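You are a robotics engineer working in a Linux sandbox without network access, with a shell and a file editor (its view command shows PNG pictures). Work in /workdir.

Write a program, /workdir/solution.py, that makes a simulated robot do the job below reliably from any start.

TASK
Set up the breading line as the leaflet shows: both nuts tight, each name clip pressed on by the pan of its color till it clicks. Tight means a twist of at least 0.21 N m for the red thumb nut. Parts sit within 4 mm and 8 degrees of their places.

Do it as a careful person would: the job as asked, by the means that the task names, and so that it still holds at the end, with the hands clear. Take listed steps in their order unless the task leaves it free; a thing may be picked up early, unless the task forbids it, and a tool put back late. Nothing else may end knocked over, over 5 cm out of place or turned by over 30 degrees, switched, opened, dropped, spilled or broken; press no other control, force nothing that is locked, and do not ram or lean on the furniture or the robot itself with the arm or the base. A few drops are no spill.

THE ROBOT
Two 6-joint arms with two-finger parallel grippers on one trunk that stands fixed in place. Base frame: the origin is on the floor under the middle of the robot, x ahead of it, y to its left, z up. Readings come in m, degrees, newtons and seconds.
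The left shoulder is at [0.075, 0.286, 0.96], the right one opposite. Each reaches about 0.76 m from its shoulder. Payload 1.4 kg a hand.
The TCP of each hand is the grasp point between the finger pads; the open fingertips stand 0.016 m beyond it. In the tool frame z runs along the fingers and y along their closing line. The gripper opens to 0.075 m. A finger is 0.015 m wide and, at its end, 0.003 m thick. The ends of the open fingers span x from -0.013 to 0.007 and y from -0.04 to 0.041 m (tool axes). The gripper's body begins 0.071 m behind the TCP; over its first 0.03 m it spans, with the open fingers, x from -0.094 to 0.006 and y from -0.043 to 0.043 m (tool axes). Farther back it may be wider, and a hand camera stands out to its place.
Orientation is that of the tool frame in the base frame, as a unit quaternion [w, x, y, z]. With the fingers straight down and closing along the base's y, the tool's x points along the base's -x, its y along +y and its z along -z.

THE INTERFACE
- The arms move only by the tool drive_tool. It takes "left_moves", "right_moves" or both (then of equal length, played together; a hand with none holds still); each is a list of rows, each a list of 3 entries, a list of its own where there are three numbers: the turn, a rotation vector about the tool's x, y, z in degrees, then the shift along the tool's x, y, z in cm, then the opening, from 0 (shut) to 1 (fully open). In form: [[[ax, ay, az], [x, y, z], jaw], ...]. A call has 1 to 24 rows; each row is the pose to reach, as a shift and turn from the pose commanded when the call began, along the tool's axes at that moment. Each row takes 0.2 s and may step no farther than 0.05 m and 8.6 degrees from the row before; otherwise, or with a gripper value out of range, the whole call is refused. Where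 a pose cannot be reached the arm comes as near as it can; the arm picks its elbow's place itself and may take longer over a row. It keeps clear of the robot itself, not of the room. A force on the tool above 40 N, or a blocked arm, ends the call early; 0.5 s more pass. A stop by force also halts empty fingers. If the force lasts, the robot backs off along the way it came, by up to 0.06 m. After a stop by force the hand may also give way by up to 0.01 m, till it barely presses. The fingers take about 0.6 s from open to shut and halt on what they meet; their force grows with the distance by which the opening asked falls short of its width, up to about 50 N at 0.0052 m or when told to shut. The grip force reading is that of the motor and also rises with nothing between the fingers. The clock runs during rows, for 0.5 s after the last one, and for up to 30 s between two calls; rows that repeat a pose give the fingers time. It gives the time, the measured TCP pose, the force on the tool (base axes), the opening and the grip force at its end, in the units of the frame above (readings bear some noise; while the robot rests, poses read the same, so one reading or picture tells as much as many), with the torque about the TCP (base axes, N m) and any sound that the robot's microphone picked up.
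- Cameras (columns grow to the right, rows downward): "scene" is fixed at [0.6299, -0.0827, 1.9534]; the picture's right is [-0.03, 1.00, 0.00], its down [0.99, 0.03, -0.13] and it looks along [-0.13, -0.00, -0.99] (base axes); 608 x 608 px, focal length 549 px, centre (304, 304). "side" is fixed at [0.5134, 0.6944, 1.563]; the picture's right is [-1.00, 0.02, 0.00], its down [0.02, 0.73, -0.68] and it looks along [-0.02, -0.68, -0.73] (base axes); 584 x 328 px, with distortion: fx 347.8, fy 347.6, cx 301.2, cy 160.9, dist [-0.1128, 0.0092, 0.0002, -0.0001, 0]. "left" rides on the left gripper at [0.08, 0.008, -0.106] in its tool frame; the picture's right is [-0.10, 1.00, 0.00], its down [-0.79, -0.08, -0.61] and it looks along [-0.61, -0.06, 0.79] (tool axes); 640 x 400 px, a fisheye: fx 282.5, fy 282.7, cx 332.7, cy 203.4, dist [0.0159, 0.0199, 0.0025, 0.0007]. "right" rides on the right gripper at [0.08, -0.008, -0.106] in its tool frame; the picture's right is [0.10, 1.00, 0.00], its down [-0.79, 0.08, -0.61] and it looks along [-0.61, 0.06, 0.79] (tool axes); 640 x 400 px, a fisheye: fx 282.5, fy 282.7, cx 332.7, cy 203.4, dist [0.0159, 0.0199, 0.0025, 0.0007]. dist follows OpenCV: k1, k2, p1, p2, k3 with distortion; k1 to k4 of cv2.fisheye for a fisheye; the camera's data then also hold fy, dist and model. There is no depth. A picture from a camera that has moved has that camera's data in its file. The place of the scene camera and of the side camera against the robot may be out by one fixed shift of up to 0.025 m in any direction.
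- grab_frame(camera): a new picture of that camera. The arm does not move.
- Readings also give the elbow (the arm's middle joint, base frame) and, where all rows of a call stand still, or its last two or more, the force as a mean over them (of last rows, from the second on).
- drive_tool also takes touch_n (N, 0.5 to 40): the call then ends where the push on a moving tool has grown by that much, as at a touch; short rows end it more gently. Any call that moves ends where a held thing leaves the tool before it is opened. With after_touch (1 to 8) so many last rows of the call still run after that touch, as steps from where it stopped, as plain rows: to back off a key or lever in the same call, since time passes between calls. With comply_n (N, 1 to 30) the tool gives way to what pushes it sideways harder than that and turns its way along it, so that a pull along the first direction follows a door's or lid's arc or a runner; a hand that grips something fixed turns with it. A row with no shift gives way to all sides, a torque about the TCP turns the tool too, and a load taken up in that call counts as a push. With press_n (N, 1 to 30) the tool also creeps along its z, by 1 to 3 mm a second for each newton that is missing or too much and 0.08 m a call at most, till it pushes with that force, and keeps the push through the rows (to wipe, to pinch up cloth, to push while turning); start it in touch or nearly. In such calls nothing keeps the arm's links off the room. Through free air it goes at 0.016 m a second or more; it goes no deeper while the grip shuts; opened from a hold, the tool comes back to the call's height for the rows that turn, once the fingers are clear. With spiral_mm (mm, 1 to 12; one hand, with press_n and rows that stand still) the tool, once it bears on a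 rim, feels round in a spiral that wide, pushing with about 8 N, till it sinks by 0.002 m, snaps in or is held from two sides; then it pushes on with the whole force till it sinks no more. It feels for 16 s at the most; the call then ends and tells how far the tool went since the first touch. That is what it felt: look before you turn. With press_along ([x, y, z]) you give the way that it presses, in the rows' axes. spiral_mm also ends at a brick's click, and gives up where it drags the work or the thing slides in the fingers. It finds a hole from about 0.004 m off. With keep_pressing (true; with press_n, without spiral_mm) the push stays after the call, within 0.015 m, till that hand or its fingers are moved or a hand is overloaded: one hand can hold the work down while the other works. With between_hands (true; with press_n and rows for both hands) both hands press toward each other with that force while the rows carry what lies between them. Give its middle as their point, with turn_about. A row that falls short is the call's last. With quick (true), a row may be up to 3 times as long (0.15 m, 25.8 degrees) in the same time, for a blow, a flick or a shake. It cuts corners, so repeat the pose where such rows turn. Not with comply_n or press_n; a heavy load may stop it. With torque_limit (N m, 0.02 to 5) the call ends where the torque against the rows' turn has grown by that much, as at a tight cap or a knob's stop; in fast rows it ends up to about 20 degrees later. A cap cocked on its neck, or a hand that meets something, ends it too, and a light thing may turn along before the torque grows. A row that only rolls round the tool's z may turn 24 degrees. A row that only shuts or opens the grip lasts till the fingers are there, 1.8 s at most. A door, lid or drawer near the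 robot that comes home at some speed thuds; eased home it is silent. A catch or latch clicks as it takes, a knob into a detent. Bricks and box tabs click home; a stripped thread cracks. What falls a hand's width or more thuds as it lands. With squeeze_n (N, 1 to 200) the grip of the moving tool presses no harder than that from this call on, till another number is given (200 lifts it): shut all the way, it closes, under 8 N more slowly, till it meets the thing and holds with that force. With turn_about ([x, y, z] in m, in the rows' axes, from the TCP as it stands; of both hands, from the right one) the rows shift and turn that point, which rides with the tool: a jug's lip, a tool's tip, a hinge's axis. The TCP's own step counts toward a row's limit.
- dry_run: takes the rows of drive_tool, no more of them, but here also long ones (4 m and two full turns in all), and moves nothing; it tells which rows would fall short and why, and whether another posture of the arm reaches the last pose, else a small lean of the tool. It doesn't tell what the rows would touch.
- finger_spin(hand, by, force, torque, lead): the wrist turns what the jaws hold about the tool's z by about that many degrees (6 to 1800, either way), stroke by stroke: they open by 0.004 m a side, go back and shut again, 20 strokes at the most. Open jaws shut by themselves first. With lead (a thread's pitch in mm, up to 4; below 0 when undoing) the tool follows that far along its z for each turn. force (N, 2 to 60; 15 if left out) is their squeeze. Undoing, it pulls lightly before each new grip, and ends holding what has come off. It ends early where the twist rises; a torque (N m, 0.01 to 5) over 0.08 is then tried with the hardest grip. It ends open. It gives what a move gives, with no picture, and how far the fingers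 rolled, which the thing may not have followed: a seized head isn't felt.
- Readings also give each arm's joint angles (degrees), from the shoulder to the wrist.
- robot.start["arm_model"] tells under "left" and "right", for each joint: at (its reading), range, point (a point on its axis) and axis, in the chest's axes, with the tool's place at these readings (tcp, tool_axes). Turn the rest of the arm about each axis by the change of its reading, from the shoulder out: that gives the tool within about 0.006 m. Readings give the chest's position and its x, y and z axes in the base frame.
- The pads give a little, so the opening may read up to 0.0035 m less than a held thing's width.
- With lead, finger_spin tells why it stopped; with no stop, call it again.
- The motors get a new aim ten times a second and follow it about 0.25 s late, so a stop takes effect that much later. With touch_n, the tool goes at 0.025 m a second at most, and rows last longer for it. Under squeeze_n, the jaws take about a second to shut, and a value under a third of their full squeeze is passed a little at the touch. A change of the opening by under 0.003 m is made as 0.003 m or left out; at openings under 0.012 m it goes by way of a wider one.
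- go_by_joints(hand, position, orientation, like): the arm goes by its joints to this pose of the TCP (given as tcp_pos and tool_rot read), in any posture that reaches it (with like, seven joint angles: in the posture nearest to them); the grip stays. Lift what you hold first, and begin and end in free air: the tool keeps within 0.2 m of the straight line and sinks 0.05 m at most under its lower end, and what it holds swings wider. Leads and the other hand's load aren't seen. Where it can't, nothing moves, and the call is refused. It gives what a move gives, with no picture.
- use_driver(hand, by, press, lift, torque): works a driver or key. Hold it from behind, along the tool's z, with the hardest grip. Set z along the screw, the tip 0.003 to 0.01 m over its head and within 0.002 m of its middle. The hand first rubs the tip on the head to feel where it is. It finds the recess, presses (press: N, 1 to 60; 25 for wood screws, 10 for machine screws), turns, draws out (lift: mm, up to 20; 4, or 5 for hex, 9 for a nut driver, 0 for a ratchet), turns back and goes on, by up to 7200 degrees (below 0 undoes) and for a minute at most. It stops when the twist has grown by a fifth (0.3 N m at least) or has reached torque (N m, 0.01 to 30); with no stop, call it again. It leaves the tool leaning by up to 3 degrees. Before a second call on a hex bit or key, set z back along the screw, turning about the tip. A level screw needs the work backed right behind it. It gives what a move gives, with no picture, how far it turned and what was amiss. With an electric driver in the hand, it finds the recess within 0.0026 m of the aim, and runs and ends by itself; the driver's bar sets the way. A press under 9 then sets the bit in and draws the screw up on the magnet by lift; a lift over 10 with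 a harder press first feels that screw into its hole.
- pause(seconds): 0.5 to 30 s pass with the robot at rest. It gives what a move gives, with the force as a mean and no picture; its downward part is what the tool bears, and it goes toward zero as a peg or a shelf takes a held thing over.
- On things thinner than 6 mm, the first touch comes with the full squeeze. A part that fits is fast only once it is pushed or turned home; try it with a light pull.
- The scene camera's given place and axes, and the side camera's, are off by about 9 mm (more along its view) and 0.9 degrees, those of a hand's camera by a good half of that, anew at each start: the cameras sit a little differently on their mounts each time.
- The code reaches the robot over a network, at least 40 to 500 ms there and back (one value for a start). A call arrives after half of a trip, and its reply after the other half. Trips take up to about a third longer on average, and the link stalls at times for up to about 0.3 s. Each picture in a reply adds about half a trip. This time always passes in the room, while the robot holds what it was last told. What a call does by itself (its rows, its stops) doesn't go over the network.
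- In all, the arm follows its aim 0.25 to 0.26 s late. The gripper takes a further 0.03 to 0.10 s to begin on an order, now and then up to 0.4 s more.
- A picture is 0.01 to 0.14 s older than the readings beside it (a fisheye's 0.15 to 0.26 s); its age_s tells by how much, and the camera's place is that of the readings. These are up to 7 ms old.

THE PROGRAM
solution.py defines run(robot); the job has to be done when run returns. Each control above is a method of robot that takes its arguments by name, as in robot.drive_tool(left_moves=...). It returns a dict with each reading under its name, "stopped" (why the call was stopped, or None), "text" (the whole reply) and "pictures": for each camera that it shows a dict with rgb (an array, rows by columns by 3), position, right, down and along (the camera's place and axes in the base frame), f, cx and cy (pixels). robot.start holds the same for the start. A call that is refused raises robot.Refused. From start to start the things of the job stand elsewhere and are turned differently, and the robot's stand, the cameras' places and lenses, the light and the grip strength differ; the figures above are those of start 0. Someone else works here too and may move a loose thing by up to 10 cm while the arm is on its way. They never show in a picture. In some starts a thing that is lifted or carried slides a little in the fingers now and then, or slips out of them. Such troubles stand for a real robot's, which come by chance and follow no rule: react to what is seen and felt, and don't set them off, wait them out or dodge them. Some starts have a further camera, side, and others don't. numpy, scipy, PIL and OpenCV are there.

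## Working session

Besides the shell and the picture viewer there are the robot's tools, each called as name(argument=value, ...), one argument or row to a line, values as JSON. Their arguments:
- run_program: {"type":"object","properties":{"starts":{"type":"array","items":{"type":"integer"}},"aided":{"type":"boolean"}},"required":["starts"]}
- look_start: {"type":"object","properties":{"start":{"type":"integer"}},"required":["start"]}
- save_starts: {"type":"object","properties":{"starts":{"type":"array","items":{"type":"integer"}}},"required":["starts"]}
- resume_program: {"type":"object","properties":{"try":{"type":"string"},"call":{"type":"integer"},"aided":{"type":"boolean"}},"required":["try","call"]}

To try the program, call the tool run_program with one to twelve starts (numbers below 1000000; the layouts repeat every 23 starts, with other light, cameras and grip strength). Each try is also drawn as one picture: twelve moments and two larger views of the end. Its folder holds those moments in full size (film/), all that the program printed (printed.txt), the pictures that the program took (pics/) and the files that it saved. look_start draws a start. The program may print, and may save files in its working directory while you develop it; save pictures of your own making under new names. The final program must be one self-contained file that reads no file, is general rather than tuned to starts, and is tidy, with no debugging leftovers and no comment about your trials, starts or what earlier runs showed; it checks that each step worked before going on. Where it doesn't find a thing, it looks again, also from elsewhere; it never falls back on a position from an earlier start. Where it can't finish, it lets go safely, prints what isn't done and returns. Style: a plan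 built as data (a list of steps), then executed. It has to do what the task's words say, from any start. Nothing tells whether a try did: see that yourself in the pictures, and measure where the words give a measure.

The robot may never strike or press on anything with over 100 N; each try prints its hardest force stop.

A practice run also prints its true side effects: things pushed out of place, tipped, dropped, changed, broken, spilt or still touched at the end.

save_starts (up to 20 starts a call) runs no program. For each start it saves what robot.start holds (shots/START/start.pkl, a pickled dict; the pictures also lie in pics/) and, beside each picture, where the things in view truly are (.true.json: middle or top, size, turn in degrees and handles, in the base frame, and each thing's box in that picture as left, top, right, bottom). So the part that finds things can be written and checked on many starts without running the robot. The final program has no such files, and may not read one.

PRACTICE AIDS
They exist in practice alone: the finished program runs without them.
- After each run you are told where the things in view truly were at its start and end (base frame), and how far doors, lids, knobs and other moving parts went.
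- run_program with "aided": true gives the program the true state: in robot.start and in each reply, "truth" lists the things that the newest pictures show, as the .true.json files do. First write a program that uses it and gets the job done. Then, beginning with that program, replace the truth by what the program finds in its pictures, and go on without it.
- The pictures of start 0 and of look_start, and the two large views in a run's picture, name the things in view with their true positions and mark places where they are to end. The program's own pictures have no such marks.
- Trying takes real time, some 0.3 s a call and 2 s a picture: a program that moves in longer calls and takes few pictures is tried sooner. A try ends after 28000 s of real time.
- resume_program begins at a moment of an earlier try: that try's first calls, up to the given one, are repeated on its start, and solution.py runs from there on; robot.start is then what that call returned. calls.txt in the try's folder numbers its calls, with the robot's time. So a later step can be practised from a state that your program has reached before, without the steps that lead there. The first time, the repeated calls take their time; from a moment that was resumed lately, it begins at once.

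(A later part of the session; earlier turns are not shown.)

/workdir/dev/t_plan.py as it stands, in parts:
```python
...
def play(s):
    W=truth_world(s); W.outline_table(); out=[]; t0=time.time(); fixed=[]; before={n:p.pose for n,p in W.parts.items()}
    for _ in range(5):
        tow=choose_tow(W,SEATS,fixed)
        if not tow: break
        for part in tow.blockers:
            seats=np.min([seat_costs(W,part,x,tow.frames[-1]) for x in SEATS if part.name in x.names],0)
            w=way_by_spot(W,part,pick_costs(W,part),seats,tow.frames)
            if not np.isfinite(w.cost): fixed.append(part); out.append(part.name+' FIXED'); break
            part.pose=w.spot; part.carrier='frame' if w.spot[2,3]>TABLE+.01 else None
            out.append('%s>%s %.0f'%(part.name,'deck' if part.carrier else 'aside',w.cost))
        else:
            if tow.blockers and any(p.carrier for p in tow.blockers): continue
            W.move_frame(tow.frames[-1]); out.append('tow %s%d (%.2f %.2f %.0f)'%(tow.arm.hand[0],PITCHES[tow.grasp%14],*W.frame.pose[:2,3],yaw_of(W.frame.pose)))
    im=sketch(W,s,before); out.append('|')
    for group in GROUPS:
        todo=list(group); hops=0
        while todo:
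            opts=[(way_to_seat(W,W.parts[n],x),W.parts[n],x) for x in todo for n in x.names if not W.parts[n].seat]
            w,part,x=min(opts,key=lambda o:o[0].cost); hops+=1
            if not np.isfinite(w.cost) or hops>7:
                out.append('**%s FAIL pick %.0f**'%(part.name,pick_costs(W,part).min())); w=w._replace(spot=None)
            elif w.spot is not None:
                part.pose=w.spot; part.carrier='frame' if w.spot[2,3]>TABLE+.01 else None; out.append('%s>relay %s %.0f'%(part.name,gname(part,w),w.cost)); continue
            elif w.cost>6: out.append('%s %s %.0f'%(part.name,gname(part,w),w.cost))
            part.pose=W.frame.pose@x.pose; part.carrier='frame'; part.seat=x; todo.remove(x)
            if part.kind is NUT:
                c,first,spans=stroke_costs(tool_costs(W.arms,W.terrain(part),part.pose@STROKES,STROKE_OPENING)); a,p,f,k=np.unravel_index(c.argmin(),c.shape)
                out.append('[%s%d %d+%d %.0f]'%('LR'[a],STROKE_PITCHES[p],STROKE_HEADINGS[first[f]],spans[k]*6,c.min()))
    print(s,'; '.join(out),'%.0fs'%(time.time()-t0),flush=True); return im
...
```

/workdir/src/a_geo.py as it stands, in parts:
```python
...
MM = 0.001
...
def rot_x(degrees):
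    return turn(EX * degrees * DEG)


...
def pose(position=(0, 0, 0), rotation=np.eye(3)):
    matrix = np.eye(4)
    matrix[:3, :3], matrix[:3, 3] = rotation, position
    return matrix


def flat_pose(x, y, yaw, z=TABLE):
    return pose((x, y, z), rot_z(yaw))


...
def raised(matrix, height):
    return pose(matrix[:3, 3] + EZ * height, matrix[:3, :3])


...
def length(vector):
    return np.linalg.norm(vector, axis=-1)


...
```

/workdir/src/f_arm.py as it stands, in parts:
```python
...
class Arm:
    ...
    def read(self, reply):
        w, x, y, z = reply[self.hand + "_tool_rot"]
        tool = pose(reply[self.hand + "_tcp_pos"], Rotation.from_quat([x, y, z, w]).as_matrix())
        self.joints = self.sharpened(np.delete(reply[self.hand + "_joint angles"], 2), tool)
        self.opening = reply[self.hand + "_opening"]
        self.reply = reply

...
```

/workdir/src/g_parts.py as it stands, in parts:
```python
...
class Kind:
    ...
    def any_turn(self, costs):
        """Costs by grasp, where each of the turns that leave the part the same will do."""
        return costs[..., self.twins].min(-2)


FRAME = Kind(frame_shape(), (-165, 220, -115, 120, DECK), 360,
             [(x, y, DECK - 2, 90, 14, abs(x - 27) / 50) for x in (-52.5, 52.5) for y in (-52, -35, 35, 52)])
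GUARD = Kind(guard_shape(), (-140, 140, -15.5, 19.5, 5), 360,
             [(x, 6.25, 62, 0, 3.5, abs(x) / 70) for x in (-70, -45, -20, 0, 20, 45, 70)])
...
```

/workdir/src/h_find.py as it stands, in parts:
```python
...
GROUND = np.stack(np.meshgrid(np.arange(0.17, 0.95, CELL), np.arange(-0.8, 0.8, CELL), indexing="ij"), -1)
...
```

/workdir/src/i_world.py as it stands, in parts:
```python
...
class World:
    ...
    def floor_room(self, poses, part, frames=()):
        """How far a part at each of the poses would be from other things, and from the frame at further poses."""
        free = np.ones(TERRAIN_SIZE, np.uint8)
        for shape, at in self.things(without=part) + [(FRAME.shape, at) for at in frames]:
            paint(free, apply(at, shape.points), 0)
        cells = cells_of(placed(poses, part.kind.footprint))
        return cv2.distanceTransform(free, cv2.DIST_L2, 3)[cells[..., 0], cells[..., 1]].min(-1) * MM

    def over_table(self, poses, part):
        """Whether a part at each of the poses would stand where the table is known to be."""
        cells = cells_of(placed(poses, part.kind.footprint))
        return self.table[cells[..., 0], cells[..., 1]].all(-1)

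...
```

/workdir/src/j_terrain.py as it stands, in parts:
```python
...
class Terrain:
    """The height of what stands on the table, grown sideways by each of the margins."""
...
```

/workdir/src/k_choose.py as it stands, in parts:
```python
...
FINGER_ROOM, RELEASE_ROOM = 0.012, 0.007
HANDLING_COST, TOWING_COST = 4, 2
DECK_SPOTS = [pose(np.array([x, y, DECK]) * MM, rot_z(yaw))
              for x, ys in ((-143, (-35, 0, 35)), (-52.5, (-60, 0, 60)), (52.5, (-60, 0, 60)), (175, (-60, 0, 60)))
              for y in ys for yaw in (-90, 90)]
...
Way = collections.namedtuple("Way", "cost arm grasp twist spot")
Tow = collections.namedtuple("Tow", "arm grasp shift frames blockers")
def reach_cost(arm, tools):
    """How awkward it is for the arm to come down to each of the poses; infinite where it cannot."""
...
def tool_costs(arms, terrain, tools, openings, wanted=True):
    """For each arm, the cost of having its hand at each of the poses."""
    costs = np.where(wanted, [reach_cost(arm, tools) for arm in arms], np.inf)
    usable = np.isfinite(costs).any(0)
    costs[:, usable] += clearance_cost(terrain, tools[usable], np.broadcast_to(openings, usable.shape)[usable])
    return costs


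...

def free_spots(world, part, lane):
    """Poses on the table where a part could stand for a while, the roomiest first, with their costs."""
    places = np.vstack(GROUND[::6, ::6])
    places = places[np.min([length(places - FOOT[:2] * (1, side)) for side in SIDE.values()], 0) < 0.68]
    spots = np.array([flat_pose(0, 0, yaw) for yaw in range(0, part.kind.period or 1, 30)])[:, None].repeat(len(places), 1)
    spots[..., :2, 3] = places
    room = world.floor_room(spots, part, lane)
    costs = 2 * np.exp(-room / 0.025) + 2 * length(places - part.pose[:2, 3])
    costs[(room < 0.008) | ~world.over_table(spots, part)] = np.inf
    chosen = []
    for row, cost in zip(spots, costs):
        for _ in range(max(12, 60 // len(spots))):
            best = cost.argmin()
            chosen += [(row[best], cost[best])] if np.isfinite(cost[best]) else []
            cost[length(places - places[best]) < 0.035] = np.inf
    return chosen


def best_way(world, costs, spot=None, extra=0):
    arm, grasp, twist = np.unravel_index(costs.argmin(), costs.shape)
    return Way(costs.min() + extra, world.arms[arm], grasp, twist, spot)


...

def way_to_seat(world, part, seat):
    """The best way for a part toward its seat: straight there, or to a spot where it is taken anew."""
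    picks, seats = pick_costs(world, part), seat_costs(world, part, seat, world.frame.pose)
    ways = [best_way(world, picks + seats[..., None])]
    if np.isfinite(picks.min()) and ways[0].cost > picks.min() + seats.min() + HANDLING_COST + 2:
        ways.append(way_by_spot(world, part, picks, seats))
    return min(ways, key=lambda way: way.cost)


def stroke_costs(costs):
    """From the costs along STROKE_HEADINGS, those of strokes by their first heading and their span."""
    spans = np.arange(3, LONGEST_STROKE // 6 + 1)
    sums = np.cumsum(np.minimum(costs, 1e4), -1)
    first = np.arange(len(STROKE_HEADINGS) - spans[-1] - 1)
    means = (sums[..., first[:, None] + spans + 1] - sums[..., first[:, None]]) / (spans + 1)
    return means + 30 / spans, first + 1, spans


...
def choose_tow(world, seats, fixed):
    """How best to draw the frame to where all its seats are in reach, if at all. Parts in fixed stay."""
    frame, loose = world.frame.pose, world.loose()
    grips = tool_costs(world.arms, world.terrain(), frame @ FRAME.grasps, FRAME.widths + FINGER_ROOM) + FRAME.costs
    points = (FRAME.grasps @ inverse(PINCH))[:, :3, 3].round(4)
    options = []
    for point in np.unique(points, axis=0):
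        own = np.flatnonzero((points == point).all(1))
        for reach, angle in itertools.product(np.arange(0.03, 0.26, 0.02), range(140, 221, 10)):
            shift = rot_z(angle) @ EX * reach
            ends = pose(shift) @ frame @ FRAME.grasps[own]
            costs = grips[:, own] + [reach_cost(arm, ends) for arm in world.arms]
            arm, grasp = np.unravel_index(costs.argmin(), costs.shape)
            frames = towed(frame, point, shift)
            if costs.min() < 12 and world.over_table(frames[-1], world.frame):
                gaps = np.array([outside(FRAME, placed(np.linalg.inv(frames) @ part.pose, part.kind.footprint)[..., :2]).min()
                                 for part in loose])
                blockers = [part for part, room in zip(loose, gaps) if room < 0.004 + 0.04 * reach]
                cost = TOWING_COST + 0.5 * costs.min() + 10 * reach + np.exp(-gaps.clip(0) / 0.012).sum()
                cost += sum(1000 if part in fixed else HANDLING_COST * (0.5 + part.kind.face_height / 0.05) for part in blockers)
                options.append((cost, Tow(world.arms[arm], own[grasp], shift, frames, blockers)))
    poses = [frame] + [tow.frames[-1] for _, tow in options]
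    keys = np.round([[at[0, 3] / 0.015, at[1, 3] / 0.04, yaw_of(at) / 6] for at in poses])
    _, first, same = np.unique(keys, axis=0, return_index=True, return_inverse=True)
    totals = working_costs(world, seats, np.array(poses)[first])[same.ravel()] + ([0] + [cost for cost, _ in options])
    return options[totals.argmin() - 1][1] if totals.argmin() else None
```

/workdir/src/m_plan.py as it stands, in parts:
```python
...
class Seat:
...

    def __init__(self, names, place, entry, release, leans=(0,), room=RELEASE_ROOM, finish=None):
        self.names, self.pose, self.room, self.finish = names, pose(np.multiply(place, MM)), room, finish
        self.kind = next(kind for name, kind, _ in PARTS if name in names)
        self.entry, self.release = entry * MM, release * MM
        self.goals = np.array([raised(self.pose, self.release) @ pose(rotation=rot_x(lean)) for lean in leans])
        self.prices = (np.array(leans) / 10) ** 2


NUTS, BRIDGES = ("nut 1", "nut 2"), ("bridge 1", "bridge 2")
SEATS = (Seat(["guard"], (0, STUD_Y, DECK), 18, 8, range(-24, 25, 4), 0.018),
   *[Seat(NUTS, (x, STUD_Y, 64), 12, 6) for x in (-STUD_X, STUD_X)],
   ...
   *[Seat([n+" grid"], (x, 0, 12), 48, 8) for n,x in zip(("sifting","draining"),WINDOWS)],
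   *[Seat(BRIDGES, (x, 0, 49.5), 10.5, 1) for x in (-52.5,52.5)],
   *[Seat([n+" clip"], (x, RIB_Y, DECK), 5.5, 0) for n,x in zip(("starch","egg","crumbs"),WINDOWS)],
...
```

View /workdir/v/a.png

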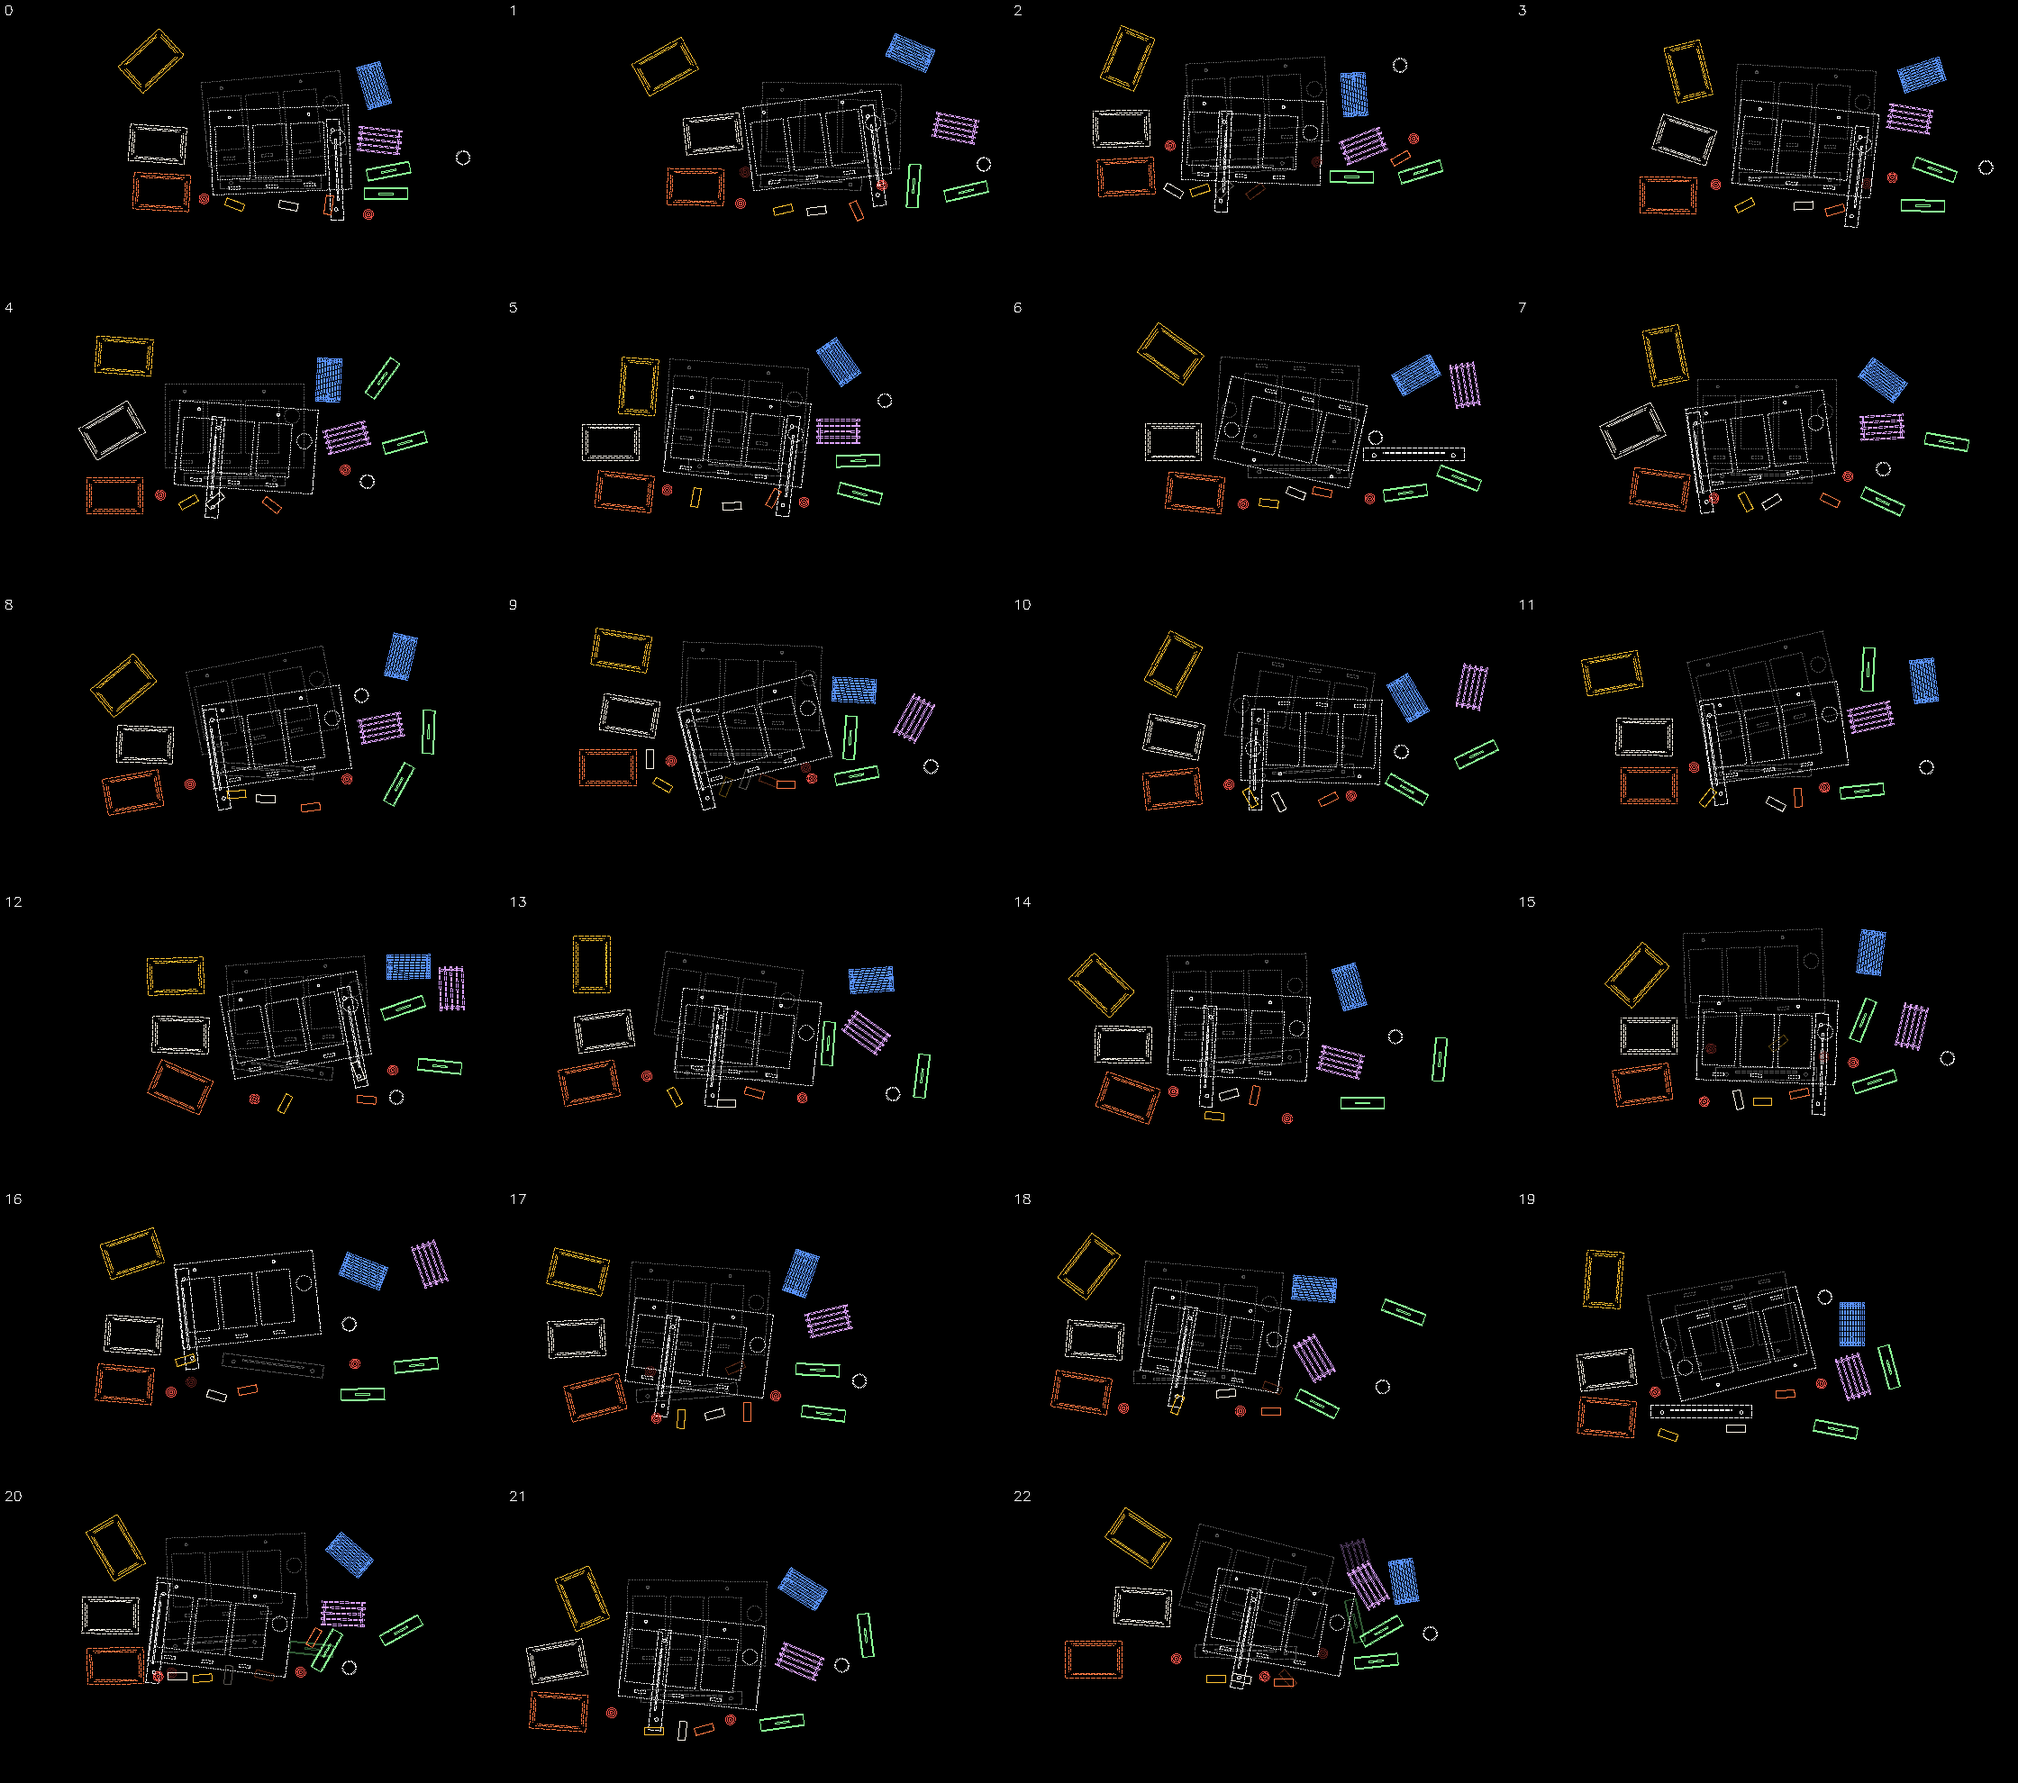

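```bash
cd /workdir && python - <<'E'
p='/workdir/src/k_choose.py'; s=open(p).read()
old=s[s.index("def free_spots"):s.index("def way_to_seat")]
new='''def free_spots(world, part, tow):
    """Poses where a part could stand for a while: as they are now, as they are after a tow, and their costs."""
    places = np.vstack(GROUND[::6, ::6])
    spots = np.array([flat_pose(0, 0, yaw) for yaw in range(0, part.kind.period or 1, 30)])[:, None].repeat(len(places), 1)
    spots[..., :2, 3] = places
    room = world.floor_room(spots, part, tow.frames if tow else ())
    free = (room > 0.008) & world.over_table(spots, part)
    now = later = spots[free]
    costs = 2.5 * np.exp(-room[free] / 0.02)
    if part.kind is GUARD:
        decks = np.array([at for at in DECK_SPOTS if not tow or abs(at[0, 3] - FRAME.grasps[tow.grasp][0, 3]) > 0.08])
        later = np.vstack([now, (tow.frames[-1] if tow else world.frame.pose) @ decks])
        now, costs = np.vstack([now, world.frame.pose @ decks]), np.r_[costs, np.abs(decks[:, 1, 3]) / 0.06]
    return now, later, costs + 2 * length(now[:, :2, 3] - part.pose[:2, 3]) + HANDLING_COST


def best_way(world, costs, spot=None, extra=0):
    arm, grasp, twist = np.unravel_index(costs.argmin(), costs.shape)
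    return Way(costs.min() + extra, world.arms[arm], grasp, twist, spot)


def way_by_spot(world, part, picks, seats, tow=None):
    """The best way to a spot from which the part can go on to its seat, after the tow if there is one."""
    kind, openings = part.kind, part.kind.widths + FINGER_ROOM
    now, later, costs = free_spots(world, part, tow)
    things = world.things(without=part)
    terrains = Terrain(things), Terrain([(shape, tow.frames[-1] if tow and shape is FRAME.shape else at)
                                         for shape, at in things])

    def totals(down, up):
        up = up + kind.costs
        onward = np.minimum((up + seats[:, None]).min((0, 2)), up.min((0, 2)) + 5 * HANDLING_COST)
        return kind.any_turn(down), onward + (kind.any_turn(down) + picks.min(-1)[:, None]).min((0, 2))

    best = Way(np.inf, None, 0, 0, None)
    if len(now):
        reaches = [np.array([reach_cost(arm, at[:, None] @ kind.grasps) for arm in world.arms]) for at in (now, later)]
        bounds = costs + totals(*reaches)[1]
        for batch in np.array_split(bounds.argsort(), len(now) // 30 + 1)[:12]:
            if bounds[batch[0]] >= best.cost:
                break
            down, total = totals(*[tool_costs(world.arms, terrain, at[batch, None] @ kind.grasps, openings)
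                                   for terrain, at in zip(terrains, (now, later))])
            k = (total + costs[batch]).argmin()
            way = best_way(world, picks + down[:, k, :, None], now[batch[k]])._replace(cost=total[k] + costs[batch[k]])
            best = min(best, way, key=lambda way: way.cost)
    return best


'''
s=s.replace(old,new).replace("return means + 30 / spans","return means + 55 / spans")
s=s.replace("def best_way(world, costs, spot=None, extra=0):","def best_way(world, costs, spot=None):").replace("costs.min() + extra,","costs.min(),")
s=s.replace("                options.append((cost, Tow(","                blockers.sort(key=lambda part: part.kind is GUARD)\n                options.append((cost, Tow(")
open(p,'w').write(s)
p='/workdir/src/m_plan.py'; s=open(p).read()
s=s.replace("entry, release, leans","entry, releases, leans").replace("self.entry, self.release = entry * MM, release * MM","self.entry = entry * MM")
s=s.replace("""        self.goals = np.array([raised(self.pose, self.release) @ pose(rotation=rot_x(lean)) for lean in leans])
        self.prices = (np.array(leans) / 10) ** 2""","""        ways = [(raised(self.pose, height * MM) @ pose(rotation=rot_x(lean)), (lean / 7) ** 2 + (height - releases[0]) / 5)
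                for height in releases for lean in leans]
        self.goals, self.prices = map(np.array, zip(*ways))""")
s=s.replace("18, 8, range","18, [8], range").replace("12, 6)","12, [6])").replace("48, 14)","48, [12, 18])").replace("48, 8)","48, [2, 9, 16, 23])").replace("10.5, 1)","10.5, [1])").replace("5.5, 0)","5.5, [0])").replace("53, 6)","53, [2, 12, 22])")
open(p,'w').write(s)
p='/workdir/dev/t_plan.py'; s=open(p).read()
s=s.replace("seats,tow.frames)","seats,tow)").replace("            if tow.blockers and any(p.carrier for p in tow.blockers): continue\n","")
s=s.replace("hops>7","hops>4")
open(p,'w').write(s)
E
export OMP_NUM_THREADS=1 OPENBLAS_NUM_THREADS=1; time python dev/t_plan.py | sort -n
```

```text
0 guard>deck 13; tow r28 (0.53 -0.05 -87); |; guard L72 7; [R50 -258+54 6]; nut 1>relay L10 10; [L50 12+66 5] 13s
1 nut 2>aside 6; guard>deck 13; tow r20 (0.52 -0.17 -82); |; [R50 102+48 7]; [L50 12+66 6]; yellow pan>relay L50 9; **sifting grid FAIL pick inf** 18s
2 sifting grid>aside 6; draining grid>aside 10; bridge 2>aside 6; nut 2>aside 7; crumbs clip>aside 7; starch clip>aside 6; guard>deck 14; tow r41 (0.53 -0.07 -84); |; [L50 6+72 5]; [R50 -258+54 7] 15s
3 nut 2>aside 5; guard>deck 11; tow r28 (0.54 -0.08 -96); |; guard R65 7; [R50 -258+66 5]; [L50 36+42 9]; sifting grid>relay R59 10 13s
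4 guard>deck 12; tow l41 (0.53 0.05 -94); |; guard R72 7; [L50 24+60 6]; [R50 -258+66 5]; yellow pan>relay L65 10; sifting grid R59t30 11 17s
5 egg clip>aside 6; guard>deck 10; tow l35 (0.53 0.07 -80); |; [L50 0+78 5]; nut 1>relay L28 11; [R50 -258+36 10]; sifting grid R50t-15 8 12s
6 cup>aside 6; guard>deck 8; tow r35 (0.57 -0.15 94); |; [R0 156+90 4]; [L50 -210+84 4]; white pan>relay L10 6; yellow pan>relay L65 11; **yellow pan FAIL pick 0**; draining grid>relay R59 8; sifting grid>relay R54 11 30s
7 guard>deck 11; tow l41 (0.55 0.04 -82); |; guard L65 6; [L50 12+66 5]; [R50 -258+36 10]; sifting grid R50t-15 7 9s
8 guard>deck 12; tow r35 (0.55 -0.00 -84); |; guard L72 7; [R50 102+48 8]; [L50 12+66 5] 12s
9 bridge 1>aside 6; nut 2>aside 6; egg clip>aside 6; crumbs clip>aside 6; starch clip>aside 6; guard>deck 10; tow l35 (0.55 0.01 -73); |; [L50 -6+84 4]; [R50 -258+24 15]; yellow pan>relay L65 10; sifting grid>relay R41 9 21s
10 guard>deck 8; tow r35 (0.55 -0.17 88); |; [L50 -204+78 5]; [R0 162+90 4]; white pan>relay L10 6; yellow pan>relay L54 9; **yellow pan FAIL pick 0**; sifting grid R35 7; draining grid>relay R46 8 24s
11 draining grid>aside 7; guard>deck 11; tow r50 (0.55 -0.02 -81); |; [L50 6+72 5]; [R50 102+42 9] 9s
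12 starch clip>aside 5; guard>deck 11; tow r41 (0.52 -0.12 -92); |; guard R35 6; [R50 102+66 5]; nut 2>relay R0 7; [L50 24+54 7]; sifting grid R50 10 12s
13 guard>deck 13; tow l35 (0.55 0.05 -96); |; guard R72 7; [R50 -258+66 6]; [L50 30+48 8]; sifting grid R50 9 15s
14 crumbs clip>aside 5; guard>deck 13; tow l35 (0.53 0.09 -93); |; guard R72 7; [L50 24+54 6]; [R50 -258+66 6]; sifting grid>relay R35 7 15s
15 nut 1>aside 6; nut 2>aside 6; egg clip>aside 7; guard>deck 15; tow l59 (0.54 0.02 -92); |; guard R72 8; [R50 -258+60 6]; nut 2>relay R28 7; [L50 24+54 6]; sifting grid R50t15 8 16s
16 nut 1>aside 6; egg clip>aside 8; guard>deck 12; tow r35 (0.53 0.02 -87); |; guard L59 8; [L50 12+66 5]; [R50 -264+60 6]; yellow pan>relay L54 9; draining grid R59 7; sifting grid R59t-30 11 17s
17 nut 1>aside 5; nut 2>aside 6; crumbs clip>aside 7; guard>deck 10; tow l20 (0.48 0.14 -94); |; [L50 12+66 5]; [R50 -258+78 4]; sifting grid>relay R54t-15 15 16s
18 crumbs clip>aside 5; guard>deck 13; tow l41 (0.53 0.16 -100); |; guard R72 6; [L50 36+42 8]; [R50 -258+66 6]; sifting grid>relay R41 8 15s
19 tow l20 (0.53 0.05 104); |; [L50 -216+90 4]; [R0 -192+84 5]; bridge 1>relay R0 8; egg clip>relay L0 7 17s
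20 bridge 1>aside 7; guard>deck 14; tow l35 (0.59 0.06 -77); bridge 1>aside 7; egg clip>aside 12; crumbs clip>aside 6; starch clip>aside 8; tow r35 (0.55 0.05 -78); |; [L50 0+78 5]; nut 1>relay L41 10; [R50 102+30 12]; sifting grid R50t-30 9 15s
21 guard>deck 8; tow l35 (0.47 0.18 -96); |; [L50 18+60 6]; [R50 102+84 4]; sifting grid>relay R46 7 14s
22 nut 2>aside 6; egg clip>aside 5; crumbs clip>aside 6; starch clip>aside 6; guard>deck 13; tow l41 (0.54 0.03 -85); |; guard L65 7; [L50 12+66 5]; [R50 102+48 8]; yellow pan L65t-15 9 16s
real	3m8.545s
user	5m24.817s
sys	0m33.360s
```

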